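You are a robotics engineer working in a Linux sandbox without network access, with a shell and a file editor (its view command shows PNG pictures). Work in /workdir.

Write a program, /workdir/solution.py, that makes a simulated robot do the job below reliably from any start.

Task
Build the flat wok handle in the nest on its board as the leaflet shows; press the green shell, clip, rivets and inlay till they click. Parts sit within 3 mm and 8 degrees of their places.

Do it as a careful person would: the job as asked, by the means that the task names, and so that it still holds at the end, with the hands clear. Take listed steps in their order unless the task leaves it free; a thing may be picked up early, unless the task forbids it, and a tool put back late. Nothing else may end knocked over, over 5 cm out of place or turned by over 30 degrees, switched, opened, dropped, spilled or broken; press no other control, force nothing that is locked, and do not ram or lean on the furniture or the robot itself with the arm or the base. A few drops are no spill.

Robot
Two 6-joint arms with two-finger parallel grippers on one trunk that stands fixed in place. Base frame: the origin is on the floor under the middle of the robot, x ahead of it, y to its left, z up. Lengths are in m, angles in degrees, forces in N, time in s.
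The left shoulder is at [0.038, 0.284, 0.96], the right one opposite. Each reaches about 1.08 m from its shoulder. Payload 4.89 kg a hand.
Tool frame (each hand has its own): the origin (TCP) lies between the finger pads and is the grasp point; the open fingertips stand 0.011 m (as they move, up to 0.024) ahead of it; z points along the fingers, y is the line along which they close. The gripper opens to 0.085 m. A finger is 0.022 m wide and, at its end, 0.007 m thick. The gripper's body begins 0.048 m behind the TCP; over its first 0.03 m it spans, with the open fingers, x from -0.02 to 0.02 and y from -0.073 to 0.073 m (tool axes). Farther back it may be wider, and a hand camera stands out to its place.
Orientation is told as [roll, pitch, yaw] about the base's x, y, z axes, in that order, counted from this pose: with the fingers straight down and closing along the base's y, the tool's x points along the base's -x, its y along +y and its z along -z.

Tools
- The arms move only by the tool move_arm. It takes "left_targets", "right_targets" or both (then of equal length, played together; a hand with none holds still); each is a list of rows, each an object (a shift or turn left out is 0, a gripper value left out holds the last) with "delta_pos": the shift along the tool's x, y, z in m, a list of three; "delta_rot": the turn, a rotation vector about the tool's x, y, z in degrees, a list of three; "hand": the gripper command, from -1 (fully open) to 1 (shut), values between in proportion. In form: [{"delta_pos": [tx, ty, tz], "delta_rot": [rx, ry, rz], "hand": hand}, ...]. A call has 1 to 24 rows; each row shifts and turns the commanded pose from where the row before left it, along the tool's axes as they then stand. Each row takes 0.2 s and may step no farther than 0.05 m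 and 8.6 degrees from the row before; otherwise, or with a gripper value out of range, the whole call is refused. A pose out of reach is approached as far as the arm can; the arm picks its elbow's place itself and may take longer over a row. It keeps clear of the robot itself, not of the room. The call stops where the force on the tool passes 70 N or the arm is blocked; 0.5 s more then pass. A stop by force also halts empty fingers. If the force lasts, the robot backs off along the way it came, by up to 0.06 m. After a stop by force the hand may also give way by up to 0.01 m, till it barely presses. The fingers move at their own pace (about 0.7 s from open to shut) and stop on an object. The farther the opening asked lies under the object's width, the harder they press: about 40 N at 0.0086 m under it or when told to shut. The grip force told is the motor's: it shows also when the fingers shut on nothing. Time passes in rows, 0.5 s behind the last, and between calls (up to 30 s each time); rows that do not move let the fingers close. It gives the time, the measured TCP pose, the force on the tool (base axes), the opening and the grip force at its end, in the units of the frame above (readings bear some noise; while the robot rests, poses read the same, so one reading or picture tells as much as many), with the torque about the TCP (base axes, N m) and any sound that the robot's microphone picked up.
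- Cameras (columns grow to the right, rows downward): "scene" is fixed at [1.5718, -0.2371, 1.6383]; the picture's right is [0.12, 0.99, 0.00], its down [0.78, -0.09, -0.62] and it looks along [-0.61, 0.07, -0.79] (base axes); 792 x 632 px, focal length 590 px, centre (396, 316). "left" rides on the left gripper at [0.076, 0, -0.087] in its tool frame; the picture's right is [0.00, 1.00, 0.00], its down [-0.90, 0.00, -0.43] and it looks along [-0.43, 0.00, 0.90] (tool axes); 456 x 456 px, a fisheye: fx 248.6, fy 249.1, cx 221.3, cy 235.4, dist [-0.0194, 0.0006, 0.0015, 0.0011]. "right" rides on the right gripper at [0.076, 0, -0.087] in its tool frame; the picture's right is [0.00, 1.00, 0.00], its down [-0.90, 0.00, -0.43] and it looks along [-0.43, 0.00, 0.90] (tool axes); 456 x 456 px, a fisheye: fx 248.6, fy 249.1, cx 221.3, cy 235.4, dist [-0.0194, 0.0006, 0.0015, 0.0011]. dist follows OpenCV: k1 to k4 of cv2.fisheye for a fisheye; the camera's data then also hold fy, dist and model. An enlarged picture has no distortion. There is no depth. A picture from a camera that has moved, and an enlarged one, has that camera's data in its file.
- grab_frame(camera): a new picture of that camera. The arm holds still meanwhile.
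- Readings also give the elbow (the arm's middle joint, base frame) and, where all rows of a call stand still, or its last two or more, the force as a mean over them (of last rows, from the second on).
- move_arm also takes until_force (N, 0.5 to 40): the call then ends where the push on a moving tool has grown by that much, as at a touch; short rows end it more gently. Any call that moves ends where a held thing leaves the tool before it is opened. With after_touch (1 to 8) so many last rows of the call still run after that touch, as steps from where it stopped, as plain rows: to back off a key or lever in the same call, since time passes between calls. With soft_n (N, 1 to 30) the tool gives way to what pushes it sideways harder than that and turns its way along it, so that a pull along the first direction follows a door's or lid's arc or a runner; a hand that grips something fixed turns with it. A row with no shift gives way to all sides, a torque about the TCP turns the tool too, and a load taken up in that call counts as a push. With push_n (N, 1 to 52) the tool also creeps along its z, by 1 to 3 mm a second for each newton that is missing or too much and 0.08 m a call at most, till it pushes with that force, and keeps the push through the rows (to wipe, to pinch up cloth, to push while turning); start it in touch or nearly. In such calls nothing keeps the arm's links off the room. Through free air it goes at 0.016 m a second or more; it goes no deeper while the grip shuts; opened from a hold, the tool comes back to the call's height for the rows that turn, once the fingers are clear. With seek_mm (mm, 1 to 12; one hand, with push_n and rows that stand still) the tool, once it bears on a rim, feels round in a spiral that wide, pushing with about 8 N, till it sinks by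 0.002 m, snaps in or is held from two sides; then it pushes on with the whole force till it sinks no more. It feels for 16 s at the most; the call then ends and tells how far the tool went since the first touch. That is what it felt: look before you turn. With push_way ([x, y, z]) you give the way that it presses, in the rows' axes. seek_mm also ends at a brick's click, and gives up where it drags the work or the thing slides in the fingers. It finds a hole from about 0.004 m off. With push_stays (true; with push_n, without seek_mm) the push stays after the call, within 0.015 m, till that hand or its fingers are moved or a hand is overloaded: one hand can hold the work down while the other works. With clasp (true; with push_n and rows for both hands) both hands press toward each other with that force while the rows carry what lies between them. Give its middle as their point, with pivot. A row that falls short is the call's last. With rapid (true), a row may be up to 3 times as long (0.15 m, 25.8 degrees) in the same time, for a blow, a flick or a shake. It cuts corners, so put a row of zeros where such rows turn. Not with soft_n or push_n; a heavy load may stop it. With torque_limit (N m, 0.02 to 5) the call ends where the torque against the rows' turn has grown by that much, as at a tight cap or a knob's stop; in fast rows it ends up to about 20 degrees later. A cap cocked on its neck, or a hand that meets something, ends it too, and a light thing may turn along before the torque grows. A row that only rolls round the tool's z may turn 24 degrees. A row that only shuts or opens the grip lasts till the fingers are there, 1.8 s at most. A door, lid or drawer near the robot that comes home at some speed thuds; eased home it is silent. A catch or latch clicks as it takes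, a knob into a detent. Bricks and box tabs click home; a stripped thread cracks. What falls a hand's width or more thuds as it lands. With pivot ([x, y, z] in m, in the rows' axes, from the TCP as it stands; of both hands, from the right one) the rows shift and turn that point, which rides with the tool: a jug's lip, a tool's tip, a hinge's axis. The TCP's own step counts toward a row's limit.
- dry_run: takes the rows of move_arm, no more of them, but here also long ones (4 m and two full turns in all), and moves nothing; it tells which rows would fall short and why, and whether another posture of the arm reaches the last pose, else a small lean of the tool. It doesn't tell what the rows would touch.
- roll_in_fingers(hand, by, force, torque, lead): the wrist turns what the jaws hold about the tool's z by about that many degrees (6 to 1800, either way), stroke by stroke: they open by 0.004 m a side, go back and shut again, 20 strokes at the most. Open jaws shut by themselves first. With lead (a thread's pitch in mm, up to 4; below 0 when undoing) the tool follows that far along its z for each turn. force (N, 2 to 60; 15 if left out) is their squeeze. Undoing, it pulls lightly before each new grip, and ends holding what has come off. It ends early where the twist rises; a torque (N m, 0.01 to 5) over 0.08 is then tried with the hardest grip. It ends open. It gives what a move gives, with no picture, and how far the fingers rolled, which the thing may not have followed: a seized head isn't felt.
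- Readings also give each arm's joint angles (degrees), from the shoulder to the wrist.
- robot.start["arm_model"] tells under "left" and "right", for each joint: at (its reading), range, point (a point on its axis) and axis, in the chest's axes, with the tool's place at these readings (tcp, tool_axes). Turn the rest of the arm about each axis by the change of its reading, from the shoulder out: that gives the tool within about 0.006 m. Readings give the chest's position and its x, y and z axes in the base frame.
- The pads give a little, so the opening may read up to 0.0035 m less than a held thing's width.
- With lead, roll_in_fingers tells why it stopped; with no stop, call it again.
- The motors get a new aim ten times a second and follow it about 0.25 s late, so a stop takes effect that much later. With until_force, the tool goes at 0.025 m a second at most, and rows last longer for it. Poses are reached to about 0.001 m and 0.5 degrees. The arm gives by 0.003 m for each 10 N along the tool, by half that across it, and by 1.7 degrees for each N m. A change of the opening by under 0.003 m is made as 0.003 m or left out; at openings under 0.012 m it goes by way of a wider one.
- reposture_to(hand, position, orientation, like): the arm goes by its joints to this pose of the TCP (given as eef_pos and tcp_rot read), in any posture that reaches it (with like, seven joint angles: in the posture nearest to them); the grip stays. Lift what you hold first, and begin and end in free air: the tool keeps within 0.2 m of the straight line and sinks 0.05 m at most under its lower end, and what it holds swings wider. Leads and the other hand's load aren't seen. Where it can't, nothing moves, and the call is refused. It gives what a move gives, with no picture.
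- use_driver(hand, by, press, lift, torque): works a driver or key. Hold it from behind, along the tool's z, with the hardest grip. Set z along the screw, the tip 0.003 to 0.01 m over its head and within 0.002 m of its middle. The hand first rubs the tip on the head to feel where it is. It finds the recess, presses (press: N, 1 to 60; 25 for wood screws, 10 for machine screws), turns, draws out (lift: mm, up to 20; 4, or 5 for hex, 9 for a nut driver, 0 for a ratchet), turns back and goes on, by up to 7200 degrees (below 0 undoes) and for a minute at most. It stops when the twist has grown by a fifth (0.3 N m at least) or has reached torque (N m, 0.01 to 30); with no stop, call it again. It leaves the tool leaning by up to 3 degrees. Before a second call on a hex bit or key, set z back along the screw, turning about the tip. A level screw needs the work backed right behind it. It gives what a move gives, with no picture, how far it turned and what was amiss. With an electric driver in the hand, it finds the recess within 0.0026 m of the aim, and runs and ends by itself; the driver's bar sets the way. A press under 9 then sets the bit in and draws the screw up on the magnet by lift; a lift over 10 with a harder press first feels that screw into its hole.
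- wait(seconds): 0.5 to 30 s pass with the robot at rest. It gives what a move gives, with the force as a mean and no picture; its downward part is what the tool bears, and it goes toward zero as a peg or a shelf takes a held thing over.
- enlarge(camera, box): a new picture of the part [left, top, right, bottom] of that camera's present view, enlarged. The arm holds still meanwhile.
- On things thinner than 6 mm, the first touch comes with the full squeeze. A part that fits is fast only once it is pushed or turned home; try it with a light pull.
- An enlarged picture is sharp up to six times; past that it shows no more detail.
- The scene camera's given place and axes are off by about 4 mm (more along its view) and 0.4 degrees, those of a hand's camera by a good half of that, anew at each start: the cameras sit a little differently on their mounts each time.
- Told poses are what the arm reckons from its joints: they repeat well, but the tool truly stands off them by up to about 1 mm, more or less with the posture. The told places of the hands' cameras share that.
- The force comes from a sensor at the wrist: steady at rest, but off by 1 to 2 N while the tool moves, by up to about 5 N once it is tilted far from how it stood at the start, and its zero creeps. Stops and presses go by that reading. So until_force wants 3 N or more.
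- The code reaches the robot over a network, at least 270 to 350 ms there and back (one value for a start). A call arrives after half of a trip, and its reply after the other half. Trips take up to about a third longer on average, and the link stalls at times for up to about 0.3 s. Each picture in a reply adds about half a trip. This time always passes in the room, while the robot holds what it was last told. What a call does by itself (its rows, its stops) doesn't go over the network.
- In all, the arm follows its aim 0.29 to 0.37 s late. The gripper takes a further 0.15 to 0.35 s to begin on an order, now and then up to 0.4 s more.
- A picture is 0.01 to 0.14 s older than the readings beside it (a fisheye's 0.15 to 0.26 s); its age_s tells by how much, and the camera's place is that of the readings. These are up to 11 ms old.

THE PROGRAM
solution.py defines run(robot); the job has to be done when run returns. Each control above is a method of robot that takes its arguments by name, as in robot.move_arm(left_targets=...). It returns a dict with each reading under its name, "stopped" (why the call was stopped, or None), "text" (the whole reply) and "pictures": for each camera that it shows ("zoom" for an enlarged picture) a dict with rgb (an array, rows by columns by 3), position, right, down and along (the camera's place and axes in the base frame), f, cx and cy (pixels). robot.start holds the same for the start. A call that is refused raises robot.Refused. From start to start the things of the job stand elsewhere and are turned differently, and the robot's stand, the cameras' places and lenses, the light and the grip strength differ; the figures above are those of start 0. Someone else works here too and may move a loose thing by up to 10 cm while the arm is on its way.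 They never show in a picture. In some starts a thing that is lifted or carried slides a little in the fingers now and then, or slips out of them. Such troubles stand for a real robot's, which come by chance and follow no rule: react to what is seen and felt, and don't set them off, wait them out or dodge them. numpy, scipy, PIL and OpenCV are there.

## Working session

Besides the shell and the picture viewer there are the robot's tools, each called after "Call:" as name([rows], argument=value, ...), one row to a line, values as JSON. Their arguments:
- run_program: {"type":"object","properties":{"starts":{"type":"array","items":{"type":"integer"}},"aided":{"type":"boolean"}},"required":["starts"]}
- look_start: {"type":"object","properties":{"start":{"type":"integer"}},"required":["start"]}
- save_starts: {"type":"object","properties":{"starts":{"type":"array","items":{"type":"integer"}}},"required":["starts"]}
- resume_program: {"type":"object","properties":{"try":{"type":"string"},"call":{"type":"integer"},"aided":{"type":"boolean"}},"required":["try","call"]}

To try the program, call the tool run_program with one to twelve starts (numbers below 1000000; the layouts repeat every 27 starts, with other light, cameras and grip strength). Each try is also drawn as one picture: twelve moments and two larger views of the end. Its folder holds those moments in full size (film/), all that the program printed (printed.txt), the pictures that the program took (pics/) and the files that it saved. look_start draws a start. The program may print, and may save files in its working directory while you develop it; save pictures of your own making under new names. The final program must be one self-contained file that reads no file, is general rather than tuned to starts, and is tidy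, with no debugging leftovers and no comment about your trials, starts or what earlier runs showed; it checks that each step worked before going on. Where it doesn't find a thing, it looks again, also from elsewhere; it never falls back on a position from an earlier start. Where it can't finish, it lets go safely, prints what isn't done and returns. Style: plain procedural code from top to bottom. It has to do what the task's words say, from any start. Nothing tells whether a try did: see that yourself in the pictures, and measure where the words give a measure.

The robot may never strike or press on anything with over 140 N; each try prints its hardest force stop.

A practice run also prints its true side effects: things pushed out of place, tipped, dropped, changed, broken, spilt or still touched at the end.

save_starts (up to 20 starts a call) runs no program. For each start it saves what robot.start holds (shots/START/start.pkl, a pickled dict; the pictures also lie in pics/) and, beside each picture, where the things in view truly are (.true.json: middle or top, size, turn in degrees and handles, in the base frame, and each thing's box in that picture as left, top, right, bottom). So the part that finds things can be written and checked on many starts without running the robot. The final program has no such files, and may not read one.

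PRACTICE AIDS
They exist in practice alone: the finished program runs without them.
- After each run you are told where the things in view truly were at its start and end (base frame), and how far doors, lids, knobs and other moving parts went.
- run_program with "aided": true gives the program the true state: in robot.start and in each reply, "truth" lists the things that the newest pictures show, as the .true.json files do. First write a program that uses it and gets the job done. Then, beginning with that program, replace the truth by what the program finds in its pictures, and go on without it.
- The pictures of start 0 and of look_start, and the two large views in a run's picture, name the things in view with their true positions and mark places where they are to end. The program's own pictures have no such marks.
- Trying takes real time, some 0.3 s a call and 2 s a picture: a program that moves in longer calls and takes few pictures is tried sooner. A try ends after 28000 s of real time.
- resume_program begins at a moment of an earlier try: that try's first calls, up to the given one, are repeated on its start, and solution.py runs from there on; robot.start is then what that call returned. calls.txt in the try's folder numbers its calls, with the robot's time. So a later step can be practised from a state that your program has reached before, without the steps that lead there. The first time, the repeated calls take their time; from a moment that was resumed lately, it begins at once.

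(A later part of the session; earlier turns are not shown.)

```bash
cd /workdir && cat src/a_geom.py src/b_models.py
```

```text
"""Builds the flat wok handle in the nest on its board.

The parts are found by fitting edge models to enlarged pictures of the hand cameras. Each is gripped, lined up with the
handle by sight, lowered into its place by touch, pressed home if it clicks, and looked at before the next is taken.
Lengths are in mm and angles in degrees.
"""
from itertools import product

import cv2
import numpy as np
from scipy.spatial import ConvexHull
from scipy.spatial.transform import Rotation

X, Y, Z = np.eye(3)
ORIGIN = np.zeros(3)


# ---------------------------------------------------------------- poses (4 x 4, in mm)

def unit(v):
    return v / (np.linalg.norm(v, axis=-1, keepdims=True) + 1e-12)


def dot(a, b):
    return (a * b).sum(-1)


def cross(a, b):
    return a[..., [1, 2, 0]] * b[..., [2, 0, 1]] - a[..., [2, 0, 1]] * b[..., [1, 2, 0]]


def turn(axis, degrees):
    T = np.eye(4)
    T[:3, :3] = cv2.Rodrigues(np.radians(degrees) * unit(np.array(axis, float)))[0]
    return T


def shift(x, y, z):
    T = np.eye(4)
    T[:3, 3] = x, y, z
    return T


def frame(x, y, z, origin):
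    T = np.eye(4)
    T[:3] = np.transpose([x, y, z, origin])
    return T


def inv(T):
    return np.linalg.inv(T)


def apply(T, points):
    return np.asarray(points) @ T[:3, :3].T + T[:3, 3]


def from_twist(t):
    T = shift(*t[:3])
    T[:3, :3] = cv2.Rodrigues(np.array(t[3:], float))[0]
    return T


def to_twist(T):
    return np.r_[T[:3, 3], Rotation.from_matrix(T[:3, :3]).as_rotvec()]


def turn_between(A, B):
    return np.degrees(np.linalg.norm(to_twist(inv(A) @ B)[3:]))


def is_near(A, B, mm, degrees):
    return np.linalg.norm((A - B)[:3, 3]) < mm and turn_between(A, B) < degrees


def angle_between(a, b):
    return np.degrees(np.arccos(np.clip(unit(a) @ unit(b), -1, 1)))


# ---------------------------------------------------------------- shapes

def box(x0, x1, y0, y1, z0, z1):
    return np.array([[x, y, z] for x in (x0, x1) for y in (y0, y1) for z in (z0, z1)], float)


def prism(outline, z0, z1):
    return np.array([[x, y, z] for x, y in outline for z in (z0, z1)], float)


def circle(x, y, z, radius, count=24):
    a = np.arange(count) * 2 * np.pi / count
    return np.c_[x + radius * np.cos(a), y + radius * np.sin(a), np.full(count, z)]


def lathe(x, y, profile):
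    return np.vstack([circle(x, y, z, radius) for radius, z in profile])


def rounded(x0, x1, half, r0, r1, steps):
    """Outline of a rectangle whose corners at x0 and x1 have the radii r0 and r1."""
    a = np.linspace(0, np.pi / 2, steps + 1)
    side = np.vstack([np.c_[x0 + r0 - r0 * np.cos(a), half - r0 + r0 * np.sin(a)],
                      np.c_[x1 - r1 + r1 * np.sin(a), half - r1 + r1 * np.cos(a)]])
    return np.vstack([side, side[::-1] * [1, -1]])


def planes_of(vertices):
    return np.unique(np.round(ConvexHull(vertices).equations, 6), axis=0)


def distance_to(solids, points):
    """How far the points lie outside the nearest of the convex solids (below 0: inside)."""
    return np.min([(points @ planes[:, :3].T + planes[:, 3]).max(-1) for planes in solids], axis=0)


def make_model(colour, solids, lines=(), spacing=1.5, plain=()):
    """Edge samples of convex solids (vertices, edge radius) and of closed lines on faces (points, normal).

    The plain solids take up room and hide edges, but show none of their own.
    """
    edges = []
    for vertices, radius in solids:
        hull = ConvexHull(vertices)
        for i, (simplex, around) in enumerate(zip(hull.simplices, hull.neighbors)):
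            for k, j in enumerate(around):
                n1, n2 = hull.equations[i, :3], hull.equations[j, :3]
                if i < j and n1 @ n2 < 0.9999:
                    a, b = vertices[np.delete(simplex, k)]
                    edges.append((a, b, n1, n2, radius, n1 @ n2 < 0.8, True))
    for points, normal in lines:
        edges += [(a, b, normal, normal, 0, True, False) for a, b in zip(points, np.roll(points, 1, 0))]
    rows, corners = [], []
    for a, b, n1, n2, radius, crease, outline in edges:
        length = np.linalg.norm(b - a)
        count = int(np.ceil(length / spacing))
        core = radius * (n1 + n2) / (1 + n1 @ n2)
        for t in (np.arange(count) + 0.5) / count:
            corners.append(a + t * (b - a))
            rows.append(np.r_[corners[-1] - core, unit(b - a), n1, n2, radius, length / count, crease, outline])
    rows, corners = np.array(rows), np.array(corners)
    bodies = [vertices for vertices, _ in solids] + list(plain)
    planes = [planes_of(vertices) for vertices in bodies]
    n1, n2 = rows[:, 6:9], rows[:, 9:12]
    covered = np.minimum(distance_to(planes, corners + 0.1 * n1 - 0.03 * n2),
                         distance_to(planes, corners + 0.1 * n2 - 0.03 * n1)) < 0
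    flush = covered & (distance_to(planes, corners + 0.1 * (n1 + n2)) > 0)
    return {'colour': colour, 'edges': rows[~flush], 'solids': bodies, 'vertices': np.vstack(bodies[:len(solids)]),
            'planes': planes, 'own planes': planes[:len(solids)], 'seen from': {}}


def hidden(points, eye, solids):
    """Which of the points are behind one of the convex solids, seen from the eye."""
    out, columns = np.zeros(len(points), bool), np.float32(np.c_[points, np.ones(len(points))].T)
    for planes in solids:
        start, end = np.float32(planes) @ columns + np.float32(0.08), np.float32(planes[:, :3] @ eye + planes[:, 3])
        front = end > 0
        near = (start[front] <= 0).all(0)
        if near.any():
            start = start[:, near]
            t = start / (start - end[:, None] + np.float32(1e-6))
            out[near] |= np.where(start[~front] > 0, t[~front], 0).max(0, initial=0) < t[front].min(0, initial=1)
    return out


BORDER, INSIDE, ANY = 0, 1, 2


def visible_edges(model, eye, up):
    """The model's edge samples that show from the eye (model frame): points, directions, lengths and sorts.

    A BORDER has the part's colour on one side only, which its direction tells; INSIDE has it on both sides.
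    Pale parts take on the colour of the wood wherever they do not face up.
    """
    e = model['edges']
    ray = unit(eye - e[:, :3])
    front1, front2 = dot(ray, e[:, 6:9]), dot(ray, e[:, 9:12])
    outline = (front1 * front2 < 0) & (e[:, 15] > 0)
    keep = outline | ((front1 > 0.03) & (front2 > 0.03) & (e[:, 14] > 0))
    e, ray, outline, first = e[keep], ray[keep], outline[keep], front1[keep] > 0
    n1, n2 = e[:, 6:9], e[:, 9:12]
    middle, across = unit(n1 + n2), unit(cross(ray, e[:, 3:6]))
    side = np.sign(dot(across, middle))
    points = e[:, :3] + e[:, 12:13] * np.where(outline[:, None], side[:, None] * across, middle)
    corner = e[:, :3] + e[:, 12:13] * (n1 + n2) / (1 + dot(n1, n2))[:, None]
    seen = ~hidden(corner, eye, model['planes'])
    beside = corner + 0.3 * side[:, None] * across
    border = outline & ~hidden(2 * beside - eye, eye, model['own planes'])
    sort = np.where(border, BORDER, INSIDE)
    if model['colour'] == 'pale':
        up1, up2 = n1 @ up > 0.75, n2 @ up > 0.75
        sharp_top = border & np.where(first, up1, up2) & (e[:, 12] < 1)
        sort = np.where(np.where(outline, sharp_top, up1 != up2), BORDER, ANY)
        side = np.where(outline, side, np.sign(dot(across, n2 - n1)) * np.where(up1, 1, -1))
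    sort[e[:, 15] == 0] = ANY
    tangents = np.where(side[:, None] < 0, -e[:, 3:6], e[:, 3:6])
    return points[seen], tangents[seen], e[seen, 13], sort[seen]


# ---------------------------------------------------------------- the parts, the board and what stands round it

STRIPE_PITCH = 4.9


def lower_shell_model():
    outer, inner = rounded(-82.6, 82.6, 17.6, 0, 14.6, 4), rounded(-82.6, 79.85, 14.85, 0, 11.85, 4)
    solids = [(prism(outer, 0, 4.1), 0), (lathe(66.1, 0, [(11.15, 4.1), (11.15, 8.5)]), 0)]
    solids += [(box(-82.6, 68, s * 14.85, s * 17.6, 0, 8.55), 0.4) for s in (1, -1)]
    solids += [(prism([*outer[i:i + 2], *inner[i:i + 2]], 0, 8.55), 0.4) for i in range(5, 14)]
    solids += [(lathe(x, 0, [(3.9, 4.1), (3.9, 11.9), (2.6, 14.45)]), 0) for x in (-63.8, -37.8)]
    solids += [(box(x - 1.5, x + 1.5, -14.85, 14.85, 4.1, 8.5), 0.4) for x in (-17.1, 31.55)]
    nest = [box(-30, 50, s * 19, s * 27.5, 0, 5) for s in (1, -1)] + [box(83.6, 93, -12, 12, 0, 4.5)]
    nest += [box(-91.6, -83.4, s * 4, s * 16, 0, 3.5) for s in (1, -1)]
    return make_model('neutral', solids, [(circle(66.1, 0, 8.5, 8.5), Z)], 2, nest)


def green_shell_model():
    solids = [(prism(rounded(-83, 83, 18, 1, 15, 4), 12, 14.4), 0.3),
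              (prism(rounded(68, 83, 18, 0, 15, 4), 0, 12), 0.3)]
    solids += [(box(-83, 68, s * 15, s * 18, 0, 12), 0.3) for s in (1, -1)]
    solids += [(box(-23.8, 49.8, s * 12.3, s * 13.8, 14.4, 15.6), 0) for s in (1, -1)]
    solids += [(box(13 + s * 35.3, 13 + s * 36.8, -12.3, 12.3, 14.4, 15.6), 0) for s in (1, -1)]
    holes = [circle(-64.05, 0, 14.4, 3.65), circle(-38.05, 0, 14.4, 3.65), circle(66.1, 0, 14.4, 8.35)]
    return make_model('green', solids, [(line, Z) for line in holes], 2)


def tang_model():
    flange = np.array([[x, s * y, z] for x in (-36.5, -34.45) for s in (1, -1)
                       for y, z in ((11, 0), (23.45, 13.1), (23.45, 27))])
    lines = [(circle(x, 0, z, 4.68), n) for x in (-0.5, 25.5) for z, n in ((2.8, Z), (0, -Z))]
    lines += [(circle(z, y, x, 2.5, 12)[:, ::-1], n) for x, n in ((-36.5, -X), (-34.45, X))
              for y, z in ((17, 20.1), (-17, 20.1), (0, 8.1))]
    return make_model('pale', [(prism(rounded(-34.45, 36.5, 11, 0, 4.1, 2), 0, 2.8), 0), (flange, 0)], lines, 1.3)


def white_block_model():
    holes = [(circle(x, 0, s * 5.85, 4.68), s * Z) for x in (13, -13) for s in (1, -1)]
    return make_model('pale', [(prism(rounded(-24, 24, 11.5, 3.05, 3.05, 2), -5.85, 5.85), 0.3)], holes, 1.2)


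def balance_block_model():
    return make_model('pale', [(box(-22, 22, -13.5, 13.5, -7, 7), 1.8)], [], 1.2)


def liner_model():
    tube = lathe(0, 0, [(7.2, -9.6), (7.65, -9.1), (7.65, 8.55), (6.75, 9.6)])
    return make_model('brass', [(tube, 0)], [(circle(0, 0, s * 9.6, 5.4), s * Z) for s in (1, -1)], 1)


def clip_model():
    legs = [(box(-5, 5, s * 18.45, s * 20.4, -10.9, 9.1), 0.5) for s in (1, -1)]
    return make_model('pale', [(box(-5, 5, -20.4, 20.4, 9.1, 10.9), 0.5)] + legs, [], 1)


def rivet_model():
    head = lathe(0, 0, [(6, 0), (6, 5.85), (5.75, 6.4), (5.1, 6.65)])
    return make_model('black', [(head, 0), (lathe(0, 0, [(3.35, 0), (3.35, -6.4), (2.1, -8.05)]), 0)], [], 0.8)


def inlay_model():
    stripes = [(np.array([[x - 3.75, -8.55, 3], [x - 2, -8.55, 3], [x + 3.75, 8.55, 3], [x + 2, 8.55, 3]]), Z)
               for x in STRIPE_PITCH * np.arange(-6, 7)]
    return dict(make_model('red', [(box(-35, 35, -12, 12, -3, 3), 0.8)], stripes, 2), least=310)


MODELS = {'lower': lower_shell_model(), 'tang': tang_model(), 'white': white_block_model(),
          'balance': balance_block_model(), 'liner': liner_model(), 'green': green_shell_model(),
          'clip': clip_model(), 'rivet': rivet_model(), 'inlay': inlay_model()}

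# The board's frame: origin in the middle of its top, x from the handle's neck to its eye, z up.
NEST = shift(125, -45, 0)
BOARD_HALF, BOARD_THICKNESS = np.array([250, 110]), 9
GROUND = [box(-250, 250, -110, 110, -9, 0), box(-520, 800, -146, 800, -60, -9), box(-214, -136, -78, -62, 0, 9),
          lathe(-90, -70, [(8.3, 0), (8.3, 10)]), lathe(-40, -70, [(8.3, 0), (8.3, 10)])]
CLUTTER = [np.array([[x, y, z] for x in (297, 800) for y, z in ((-95, -9), (18, 275), (58, 275), (85, -9))]),
           lathe(-143, 327, [(90, -9), (163, 60), (163, 85)]), box(100, 300, 185, 500, -9, 70),
           box(270, 800, 140, 500, -9, 160), box(-700, -300, 230, 500, -9, 150), box(-700, 800, 460, 800, -9, 450)]
```

```bash
cd /workdir && cat src/d_arm.py src/e_board.py
```

```text
# ---------------------------------------------------------------- the arms: reach and clearance

SIDE = {'left': -1, 'right': 1}
UPPER_ARM, FOREARM, WRIST_OFFSET, WRIST_LINK, HAND_LENGTH = 425, 392, 133, 100, 242
DOWN = np.diag([-1.0, 1, -1, 1])
FULLY_OPEN = 85.2
TIP_SKIN = 1.4  # how much longer a fingertip looks than it feels


def solve_arm(hand, T):
    """The arm's posture at the tool poses T: its angles, a cost (infinite out of reach) and points in its links."""
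    s, x, z = SIDE[hand], T[..., :3, 0], T[..., :3, 2]
    shoulder = STATE['shoulder'][hand]
    wrist = T[..., :3, 3] - HAND_LENGTH * z - shoulder
    radius = np.maximum(np.hypot(wrist[..., 0], wrist[..., 1]), 2 * WRIST_OFFSET)
    heading = np.arctan2(wrist[..., 1], wrist[..., 0]) - s * np.arcsin(WRIST_OFFSET / radius)
    ahead = np.stack([np.cos(heading), np.sin(heading), 0 * heading], -1)
    across = np.cross(Z, ahead)
    link = unit(np.cross(z, across))
    end = wrist - WRIST_LINK * link
    out, up = dot(end, ahead), end[..., 2]
    stretch = np.hypot(out, up)
    elbow = np.arccos(np.clip((stretch ** 2 - UPPER_ARM ** 2 - FOREARM ** 2) / (2 * UPPER_ARM * FOREARM), -1, 1))
    lift = np.arctan2(out, up) - np.arctan2(FOREARM * np.sin(elbow), UPPER_ARM + FOREARM * np.cos(elbow))
    pitch = np.arctan2(-link[..., 2], dot(link, ahead))
    bend = np.arcsin(np.clip(dot(z, across), -1, 1))
    roll = np.arctan2(dot(np.cross(x, link), z), -dot(link, x))
    angles = np.degrees(np.stack([heading, pitch, bend, roll], -1))
    size, fold = np.abs(angles), np.degrees(lift + elbow - pitch)
    fine = (stretch < 808) & (stretch > 300) & (size[..., 2] < 66) & (size[..., 3] < 170) & (fold > 20) & (fold < 262)
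    cost = (np.maximum(stretch - 765, 0) / 35) ** 2 + (np.maximum(size[..., 2] - 40, 0) / 25) ** 2
    cost = cost + (np.maximum(size[..., 3] - 140, 0) / 35) ** 2
    corner = end - s * WRIST_OFFSET * across
    knee = UPPER_ARM * (np.sin(lift)[..., None] * ahead + np.cos(lift)[..., None] * Z)
    links = [wrist, (wrist + end) / 2, end, (end + corner) / 2]
    links += [corner + k * (knee - corner) for k in (-0.1, 0, 0.15, 0.3, 0.5)]
    return {'angles': angles, 'cost': np.where(fine, cost, np.inf), 'links': np.stack(links, -2) + shoulder}


def tool_axes(heading, pitch, bend, roll):
    return turn(Z, heading) @ turn(Y, pitch) @ turn(X, bend) @ DOWN @ turn(Z, roll)


def tip_ahead(opening):
    """How far the fingertips stand ahead of the TCP."""
    return np.sqrt(57.15 ** 2 - (opening / 2 - 4.9) ** 2) - 33.2


def finger_solids(opening):
    h, tip = opening / 2, tip_ahead(opening)
    return [v * [1, s, 1] for s in (1, -1)
            for v in (box(-11, 11, h, h + 6.5, tip - 36, tip), box(-7.5, 7.5, h + 6.5, h + 13, tip - 44, tip - 5))]


def pad_model(opening):
    h, tip = opening / 2 + 0.2, tip_ahead(opening) + TIP_SKIN
    pad = np.array([[x, y, z] for z, x in rounded(tip - 37.4, tip, 10.95, 0, 4.7, 3) for y in (h, h + 6.7)])
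    seam = np.array([[10.95, h + 1.55, tip - 37.2], [10.95, h + 1.55, tip - 3]])
    links = [box(-7.5, 7.5, h + 6.7, h + 13, tip - 45, tip - 6.5), box(-8, 8, h + 3, h + 16, tip - 70, tip - 38)]
    sides = np.array([[1, 1, 1], [1, -1, 1]])
    return make_model('neutral', [(pad * s, 0) for s in sides], [(seam * s, X) for s in sides], 1.5,
                      [link * s for link in links for s in sides])


def palm_solids(opening):
    h, tip = opening / 2, tip_ahead(opening) + TIP_SKIN
    outline = [(15, h, tip - 38), (15, h + 12, tip - 35), (15, h + 33, tip - 42), (19.5, 64 + h / 4, -60),
               (19.5, 64 + h / 4, -92), (19.5, 0, -92)]
    linkage = np.array([[s * x, y, z] for x, y, z in outline for s in (1, -1)])
    return [linkage, linkage * [1, -1, 1], box(-15, 15, -25, 25, -100, -48)]


def surface_points(vertices, spacing):
    """Points spread over the surface of a convex solid."""
    points = []
    for a, b, c in vertices[ConvexHull(vertices).simplices]:
        n = int(np.ceil(max(np.linalg.norm([b - a, c - a, c - b], axis=1)) / spacing))
        i, j = np.triu_indices(n + 1)
        points.append(a + np.outer(i, b - a) / n + np.outer(n - j, c - a) / n)
    points = np.vstack([vertices] + points)
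    first = np.unique(np.round(points / (0.8 * spacing)), axis=0, return_index=True)[1]
    return np.vstack([vertices, points[first]])


WRIST_POINTS = np.vstack([surface_points(v, 14) for v in (
    lathe(0, 0, [(39, -100), (41, -290)]), box(-58, -30, -16, 16, -120, -82), box(39, 99, -17, 17, -125, -83))])
BALL = 58 * unit(np.array([[x, y, z] for x in (-1, 0, 1) for y in (-1, 0, 1) for z in (-1, 0, 1) if x or y or z]))
HAND_POINTS = {}


def hand_points(opening):
    """Points on the fingers, and on the rest of the hand, in the tool's frame."""
    key = round(opening)
    if key not in HAND_POINTS:
        HAND_POINTS[key] = (np.vstack([surface_points(v, 2.5) for v in finger_solids(key)]),
                            np.vstack([surface_points(v, 8) for v in palm_solids(key)] + [WRIST_POINTS]))
    return HAND_POINTS[key]


MAP_CORNER, MAP_SIZE = np.array([-700, -400]), np.array([1400, 1000])


def raise_map(heights, vertices):
    planes = planes_of(vertices)
    x0, y0 = np.clip(np.floor(vertices[:, :2].min(0) - MAP_CORNER), 0, MAP_SIZE).astype(int)
    x1, y1 = np.clip(np.ceil(vertices[:, :2].max(0) - MAP_CORNER) + 1, 0, MAP_SIZE).astype(int)
    x, y = np.arange(x0, x1)[:, None] + MAP_CORNER[0], np.arange(y0, y1) + MAP_CORNER[1]
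    top, bottom = np.full((x1 - x0, y1 - y0), 1e4), np.full((x1 - x0, y1 - y0), -1e4)
    for a, b, c, d in planes:
        level = -(a * x + b * y + d) / (c if abs(c) > 1e-6 else 1e-6)
        top, bottom = (np.minimum(top, level), bottom) if c > -1e-6 else (top, np.maximum(bottom, level))
    np.maximum(heights[x0:x1, y0:y1], np.where(top >= bottom, top, -1e4), out=heights[x0:x1, y0:y1], casting='unsafe')


def height_map(solids, under=None):
    heights = np.full(MAP_SIZE, -500, np.float32) if under is None else under.copy()
    for vertices in solids:
        raise_map(heights, vertices)
    return heights


GROUND_MAP = height_map(GROUND)
FIXED_MAP = height_map(CLUTTER, GROUND_MAP)


def solids_of(poses):
    """The solids of the parts at these poses, in the board's frame."""
    to_board = inv(STATE['board'])
    return [apply(to_board @ T, v) for name, T in poses.items() for v in MODELS[kind_of(name)]['solids']]


def survey_map(poses):
    """Heights over the board with the parts at these poses: as they are, and widened by 1, 3 and 8 mm."""
    exact = height_map(solids_of(poses), FIXED_MAP)
    near, roomy, wide = (cv2.dilate(exact, cv2.getStructuringElement(cv2.MORPH_ELLIPSE, (n, n))) for n in (3, 7, 17))
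    return {'exact': exact, 'near': near, 'roomy': roomy, 'wide': wide}


def kind_of(name):
    return name.split()[0]


def on_board(points):
    return apply(inv(STATE['board']), points)


def map_at(table, points):
    """What a map of the bench holds at points of the base frame."""
    cell = np.clip(np.round(on_board(points)[..., :2] - MAP_CORNER).astype(int), 0, MAP_SIZE - 1)
    return table[cell[..., 0], cell[..., 1]]


def heights_above(heights, points):
    return points[..., 2] - BENCH_HEIGHT - map_at(heights, points)


def arm_clearance(hand, T, heights):
    return heights_above(heights, solve_arm(hand, T)['links'][:, None] + BALL).min() - 15


def clearance(hand, T, heights):
    """The least height of the hand, its load and the arm over a height map."""
    if STATE['board'] is None:
        return T[2, 3] - HIGH_ABOVE_BENCH
    points, load = list(hand_points(STATE['opening'][hand])), STATE['load']
    if load is not None and load['hand'] == hand:
        points.append(apply(load['pose'], MODELS[load['kind']]['edges'][:, :3]))
    return min(heights_above(heights, apply(T, np.vstack(points))).min(), arm_clearance(hand, T, heights))


# ---------------------------------------------------------------- moving

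BENCH_HEIGHT, HIGH_ABOVE_BENCH = 759, 960


class Trouble(Exception):
    """A step did not work as planned."""


class Missing(Trouble):
    """A part is nowhere to be seen."""


def begin(robot):
    start = robot.start
    chest = frame(*start['chest axes'], 1000 * np.array(start['chest position']))
    STATE.update(robot=robot, reading=start, board=None, load=None, poses={}, done=[], clicked=False, busy=None)
    STATE['shoulder'] = {hand: apply(chest, 1000 * np.array(start['arm_model'][hand]['point'][0])) for hand in SIDE}
    STATE['aim'] = {hand: tool_pose(hand) for hand in SIDE}
    STATE['opening'] = {hand: FULLY_OPEN for hand in SIDE}
    MOUNT.update({camera: np.eye(4) for camera in MOUNT})
    WOOD.clear()


def tool_pose(hand):
    T = shift(*1000 * np.array(STATE['reading'][hand + '_eef_pos']))
    T[:3, :3] = Rotation.from_euler('xyz', STATE['reading'][hand + '_tcp_rot'], degrees=True).as_matrix()
    return T @ DOWN


def jaw_gap(hand):
    return 1000 * STATE['reading'][hand + '_width']


def listen(reply):
    sounds = reply['text'].partition('heard:')[2]
    STATE['clicked'] |= 'snap' in sounds or 'click' in sounds


def send(hand, rows, **options):
    reply = STATE['robot'].move_arm(**{hand + '_targets': rows}, **options)
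    STATE['reading'] = reply
    listen(reply)
    if STATE['load'] is not None and 'left the tool' in (reply['stopped'] or ''):
        STATE['load']['lost'] = True
    return reply


def follow(hand, poses, step=40, **options):
    """Moves the tool through the poses in rows of at most step mm; says whether it went all the way."""
    rows, here = [], STATE['aim'][hand]
    for goal in poses:
        move = to_twist(inv(here) @ goal)
        count = int(max(1, np.ceil(np.linalg.norm(move[:3]) / step), np.ceil(turn_between(here, goal) / 8.4)))
        part = from_twist(move / count)
        for _ in range(count):
            rows.append({'delta_pos': (part[:3, 3] / 1000).tolist(),
                         'delta_rot': np.degrees(move[3:] / count).tolist()})
            part[:3, 3] = part[:3, :3].T @ part[:3, 3]
        here = goal
    for first in range(0, len(rows), 24):
        if send(hand, rows[first:first + 24], **options)['stopped']:
            break
    arrived = not STATE['reading']['stopped'] and is_near(tool_pose(hand), here, 8, 4)
    STATE['aim'][hand] = here if arrived else tool_pose(hand)
    return arrived


def set_opening(hand, opening):
    if abs(opening - STATE['opening'][hand]) > 0.5:
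        send(hand, [{'hand': float(np.clip(1 - 2 * opening / FULLY_OPEN, -1, 1))}])
        STATE['opening'][hand] = opening


def upper_hull(values):
    """The lowest arch over a row of values."""
    n = len(values)
    corners = [0]
    while corners[-1] < n - 1:
        i = corners[-1]
        corners.append(i + 1 + int(np.argmax((values[i + 1:] - values[i]) / np.arange(1, n - i))))
    return np.interp(np.arange(n), corners, values[corners])


def plan_path(hand, start, goal, heights, pull, haste):
    """Poses from start to goal that arch over what is in the way, or None if some are out of reach.

    The path is drawn toward the shoulder by pull mm; with haste above 0 the tool turns early, below 0 late.
    """
    a, b = solve_arm(hand, start)['angles'], solve_arm(hand, goal)['angles']
    swing = Rotation.from_matrix(np.array([tool_axes(*(a + t * (b - a)))[:3, :3] for t in np.linspace(0, 1, 9)]))
    degrees = np.degrees((swing[:-1].inv() * swing[1:]).magnitude().sum()) * (1 + abs(haste))
    step = 45 if STATE['load'] is None else 30
    count = int(max(2, np.ceil((np.linalg.norm(goal[:3, 3] - start[:3, 3]) + 2 * pull) / step), np.ceil(degrees / 7.8)))
    path = []
    for t in np.linspace(0, 1, 3 * count + 1):
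        T = tool_axes(*(a + (t + haste * t * (1 - t)) * (b - a)))
        T[:3, 3] = start[:3, 3] + t * (goal[:3, 3] - start[:3, 3])
        T[:3, 3] += pull * np.sin(np.pi * t) * unit((STATE['shoulder'][hand] - T[:3, 3]) * [1, 1, 0])
        path.append(T)
    path = np.array(path)
    path[:, 2, 3] = upper_hull(path[:, 2, 3] + [max(0, 12 - clearance(hand, T, heights)) for T in path])
    path = path[::3]
    path = path[int(path[0, 2, 3] < start[2, 3] + 1):count + int(path[-1, 2, 3] > goal[2, 3] + 1)]
    return [*path, goal] if np.isfinite(solve_arm(hand, path)['cost']).all() else None


def travel(hand, goal):
    """Takes the hand to a pose in free air, with the other hand out of the way."""
    if STATE['busy'] not in (None, hand):
        park(STATE['busy'])
    STATE['busy'] = hand
    maps = {} if STATE['board'] is None else survey_map(STATE['poses'])
    for margin, pull, haste in product(('wide', 'roomy'), (0, 30, 70, 130, 200), (0, 1, -1)):
        path = plan_path(hand, STATE['aim'][hand], goal, maps.get(margin), pull, haste)
        if path is not None:
            break
    else:
        raise Trouble('there is no free way for the %s hand' % hand)
    if not follow(hand, path, 49):
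        slipped = STATE['load'] is not None and STATE['load']['lost']
        raise Trouble('it slipped out of the fingers' if slipped else 'the %s hand was stopped on its way' % hand)


def park(hand):
    STATE['busy'] = hand
    travel(hand, shift(420, -480 * SIDE[hand], 1090) @ DOWN)
    STATE['busy'] = None


# ---------------------------------------------------------------- taking pictures

CAMERA = frame(Y, [-0.9023, 0, -0.4311], [-0.4311, 0, 0.9023], [76, 0, -87])
VIEW_AXES = np.array([turn(Z, azimuth) @ turn(Y, lean) @ turn(Z, yaw - azimuth) @ DOWN for yaw in range(0, 360, 15)
                      for lean in (0, 15, 30, 45) for azimuth in range(0, 360, 30 if lean else 360)])


def take_view(hand, points, margin=0):
    """An enlarged picture from the hand's camera that holds these points and margin mm round them."""
    lens = STATE['robot'].start['pictures'][hand]
    points = (np.reshape(points, (-1, 1, 3)) + margin / 58 * BALL).reshape(-1, 3)
    q = apply(inv(tool_pose(hand) @ CAMERA @ MOUNT[hand]), points)
    angle = np.arctan2(np.hypot(q[:, 0], q[:, 1]), q[:, 2])
    angle *= 1 + sum(k * angle ** (2 * i + 2) for i, k in enumerate(lens['dist']))
    pixels = unit(q[:, :2]) * angle[:, None] * [lens['f'], lens['fy']] + [lens['cx'], lens['cy']]
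    size = np.array(lens['rgb'].shape[1::-1])
    low, high = np.clip(pixels.min(0), 40, size - 40), np.clip(pixels.max(0), 40, size - 40)
    half = np.maximum((high - low) / 2, 36)
    corners = np.r_[(low + high) / 2 - half, (low + high) / 2 + half]
    reply = STATE['robot'].enlarge(camera=hand, box=corners.tolist())
    listen(reply)
    view = make_view(reply['pictures']['zoom'], hand)
    tool = STATE['aim'][hand] = view['told'] @ inv(CAMERA)
    gap = jaw_gap(hand)
    solids = [v + TIP_SKIN * Z for v in finger_solids(gap)] + palm_solids(gap)
    view['screens'] = [planes_of(apply(tool, v)) - [0, 0, 0, 0.8] for v in solids]
    return view


def viewpoint(hand, target, toward, distance, facing=None, rays=(-5, 8, 20)):
    """The handiest tool pose whose camera sees the target from about that way and distance, and its cost."""
    aims = unit(np.array([[-np.tan(np.radians(b)), side, 1] for b in rays for side in (-0.3, 0, 0.3)]))
    T = np.repeat(VIEW_AXES, len(aims), axis=0)
    aims = np.tile(aims, (len(VIEW_AXES), 1))
    T[:, :3, 3] = target - np.einsum('nij,nj->ni', T[:, :3, :3], CAMERA[:3, 3] + distance * aims)
    arm = solve_arm(hand, T)
    ray = np.einsum('nij,nj->ni', T[:, :3, :3], aims)
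    cost = arm['cost'] + (angle_between(-ray, toward) / 8) ** 2 + (angle_between(T[:, :3, 2], -Z) / 45) ** 2
    cost += 2 * aims[:, 1] ** 2
    if facing is None:
        cost += np.abs(arm['angles'] - solve_arm(hand, STATE['aim'][hand])['angles']).max(1) / 50
        cost += (arm['angles'][:, 3] / 150) ** 2
    else:
        cost += (angle_between(T[:, :3, 1] * [1, 1, 0], np.cross(Z, facing)) / 20) ** 2
    heights = survey_map(STATE['poses'])['wide']
    for i in np.argsort(cost)[:400]:
        if np.isfinite(cost[i]) and clearance(hand, T[i], heights) > 15:
            return T[i], cost[i]
    return None, np.inf


def look_from(hand, target, toward, distance, **options):
    """Brings the camera to where it sees the target from about that way (board's axes), farther off if need be."""
    toward = STATE['board'][:3, :3] @ toward
    best, least = None, np.inf
    for farther in (1, 1.4, 2):
        T, cost = viewpoint(hand, target, toward, distance * farther, **options)
        if cost + 4 * (farther - 1) < least:
            best, least = T, cost + 4 * (farther - 1)
        if least < 5:
            break
    if best is None:
        raise Trouble('the %s camera finds no place to look from' % hand)
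    travel(hand, best)


# ---------------------------------------------------------------- finding the board and calibrating the cameras

SHELL_BOX = box(-85, 85, -20, 20, 0, 14)


def top_view(view, plane, low, high, pitch):
    """The view laid flat on a plane's z = 0 between two corners: colours (rows go with x), and where they are known."""
    x, y = np.meshgrid(np.arange(low[0], high[0], pitch), np.arange(low[1], high[1], pitch), indexing='ij')
    pixels = project(view, apply(plane, np.stack([x, y, 0 * x], -1)))
    return sample(cv2.GaussianBlur(np.float32(view['rgb']), (0, 0), 0.7), pixels), in_picture(view, pixels)


def peaks(score, count, apart):
    """The highest cells of a score map, at least so many cells apart."""
    score, found = score.copy(), []
    for _ in range(count):
        i, j = np.unravel_index(np.argmax(score), score.shape)
        if score[i, j] == -np.inf:
            break
        found.append((i, j))
        score[max(i - apart, 0):i + apart + 1, max(j - apart, 0):j + apart + 1] = -np.inf
    return found


def shell_guesses(view):
    """Poses of the lower shell, likeliest first: a long black bar with light wood all round."""
    low, pitch = np.array([400, -500]), 5
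    rgb, known = top_view(view, shift(0, 0, BENCH_HEIGHT + 6), low, (1150, 450), pitch)
    bright, wood = np.log(rgb.max(2) + 15), np.log(rgb[..., 0] + 15)
    tint = bright - np.log(rgb.min(2) + 15)
    dark = np.where(known, bright + tint, 6).astype(np.float32)
    u, v = pitch * (np.indices((45, 45)) - 22)
    scores = []
    for yaw in np.radians(np.arange(0, 180, 5)):
        along, across = u * np.cos(yaw) + v * np.sin(yaw), v * np.cos(yaw) - u * np.sin(yaw)
        areas = [(np.abs(along) < 78) & (np.abs(across) < 14)]
        areas += [(np.abs(along) < 78) & (np.abs(across - 29 * s) < 6) for s in (1, -1)]
        areas += [(np.abs(along - 96 * s) < 7) & (np.abs(across) < 16) for s in (1, -1)]
        means = [cv2.filter2D(image, -1, np.float32(area / area.sum()))
                 for image, area in zip([dark] + 4 * [wood], areas)]
        scores.append((np.min(means[1:], axis=0) + np.mean(means[1:], axis=0)) / 2 - means[0])
    scores, guesses = np.array(scores), []
    for i, j in peaks(scores.max(0), 3, 12):
        if scores[:, i, j].max() > 0.2:
            T = shift(*(low + pitch * np.array([i, j])), BENCH_HEIGHT) @ turn(Z, 5 * np.argmax(scores[:, i, j]))
            guesses.append(T)
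    return guesses


def learn_wood(view, shell):
    """Notes what the wood round the lower shell looks like to this camera."""
    spots = np.mgrid[-120:121:4, -56:57:4, :1].reshape(3, -1).T
    pixels = project(view, apply(shell, spots[(np.abs(spots[:, 0]) > 96) | (np.abs(spots[:, 1]) > 30)]))
    colours = sample(view['rgb'], pixels[None, in_picture(view, pixels)])[0]
    WOOD[view['camera']] = np.log(np.median(colours, axis=0) + 12)
    view.update(likeness={}, maps={})


def adjust_mount(hand, T, views, pad_view):
    """Fits the camera's place on its hand to a view of the open fingers and views of the lower shell (near pose T).

    Each view of the shell may be off a little on its own, as the arm truly stands off its reckoned pose.
    Gives the shell's pose and the least support among the views.
    """
    model, fingers, count = MODELS['lower'], pad_model(FULLY_OPEN), len(views)
    MOUNT[hand], eye = np.eye(4), pad_view['told']
    tool = eye @ inv(CAMERA)
    seen = settle(fingers, tool, [pad_view], (6, 6, 10, 0.2, 0.2, 0.2), eye, tries=20)[0]
    MOUNT[hand] = inv(eye) @ tool @ inv(seen) @ eye
    T = settle(model, T, views, (7, 7, 4, 0.1, 0.1, 2))[0]
    alone = [settle(model, T, [view], (2.5, 2.5, 1.5, 0.3, 0.3, 0.7), tries=4)[0] for view in views]
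    own = np.array([to_twist(inv(view['told']) @ T @ inv(pose) @ view['told']) for view, pose in zip(views, alone)])
    spread = np.r_[50, 50, 0.5, 0.001, 0.001, 1, 2, 2, 3, [0.004] * 3, ([0.35] * 3 + [0.0008] * 3) * count]
    for reach in (1, 1, 0.7, 0.7, 0.5, 0.5):
        A, scores = np.diag(1 / spread ** 2), []
        b = -A @ np.r_[0, 0, T[2, 3] - BENCH_HEIGHT, T[2, 1], -T[2, 0], 0, to_twist(MOUNT[hand]), own.ravel()]
        sights = [(model, T, dict(view, told=view['told'] @ from_twist(t))) for view, t in zip(views, own)]
        for i, sight in enumerate(sights + [(fingers, tool, pad_view)]):
            misfit, weight, by_pose, by_camera, full = edge_equations(*sight, reach)
            J = np.zeros((len(misfit), len(spread)))
            J[:, 6:12] = by_camera
            if i < count:
                J[:, :6], J[:, 12 + 6 * i:18 + 6 * i] = by_pose, by_camera
            A += J.T * weight @ J / reach
            b += J.T * weight @ misfit / reach
            scores.append(weight.sum() / (full.sum() + 3))
        step = np.linalg.solve(A, b)
        T, MOUNT[hand] = T @ from_twist(step[:6]), MOUNT[hand] @ from_twist(step[6:12])
        own += step[12:].reshape(-1, 6)
    return T, min(scores)


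def on_level(T):
    """The pose on the board's top with the place and heading of T."""
    return shift(*T[:2, 3], BENCH_HEIGHT) @ turn(Z, np.degrees(np.arctan2(T[1, 0], T[0, 0])))


def set_board(shell):
    """Fixes the board's frame by the pose of the lower shell in its nest."""
    STATE['poses']['lower'] = on_level(shell)
    STATE['board'] = STATE['poses']['lower'] @ inv(NEST)


def find_shell():
    """Looks for the lower shell from high up, and gives a view of it."""
    for x, y in ((790, -110), (680, 30), (720, -280)):
        travel('right', shift(x, y, 1170) @ DOWN)
        overview = take_view('right', box(x - 240, x + 260, y - 240, y + 310, BENCH_HEIGHT, BENCH_HEIGHT))
        for guess in shell_guesses(overview):
            view = take_view('right', apply(guess, SHELL_BOX), 20)
            learn_wood(view, guess)
            T, score = best_of(settle(MODELS['lower'], guess @ turn(Z, way), [view], (7, 7, 0.5, 0.1, 0.1, 4), tries=16)
                               for way in (0, 180))
            if score > 0.25:
                set_board(T)
                return view
    raise Trouble('the black lower shell was not found')


def calibrate(hand, far_views):
    """Finds how the hand's camera sits on its mount, and gives the lower shell's pose as that camera sees it."""
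    shell, axes = STATE['poses']['lower'], STATE['board'][:3, :3]
    for spot, distance in ((-20, 210), (60, 240), (-100, 225)):
        views = []
        for toward, facing in (((-0.1, -0.2, 1), Y), ((-0.8, 0, 1), X), ((0.5, -0.3, 1), (-1, 0.2, 0))):
            look_from(hand, shell[:3, 3], toward, distance, facing=axes @ facing)
            views.append(take_view(hand, apply(shell, SHELL_BOX), 6))
        learn_wood(views[0], shell)
        look_from(hand, apply(STATE['board'], spot * X), (-0.2, -0.5, 1), 200, rays=(35,))
        pad_view = take_view(hand, apply(tool_pose(hand), np.vstack(finger_solids(FULLY_OPEN)[::2])), 4)
        T, score = adjust_mount(hand, shell, views + far_views, dict(pad_view, screens=[]))
        if score > 0.25:
            return T
    raise Trouble('the %s camera could not be calibrated' % hand)
```

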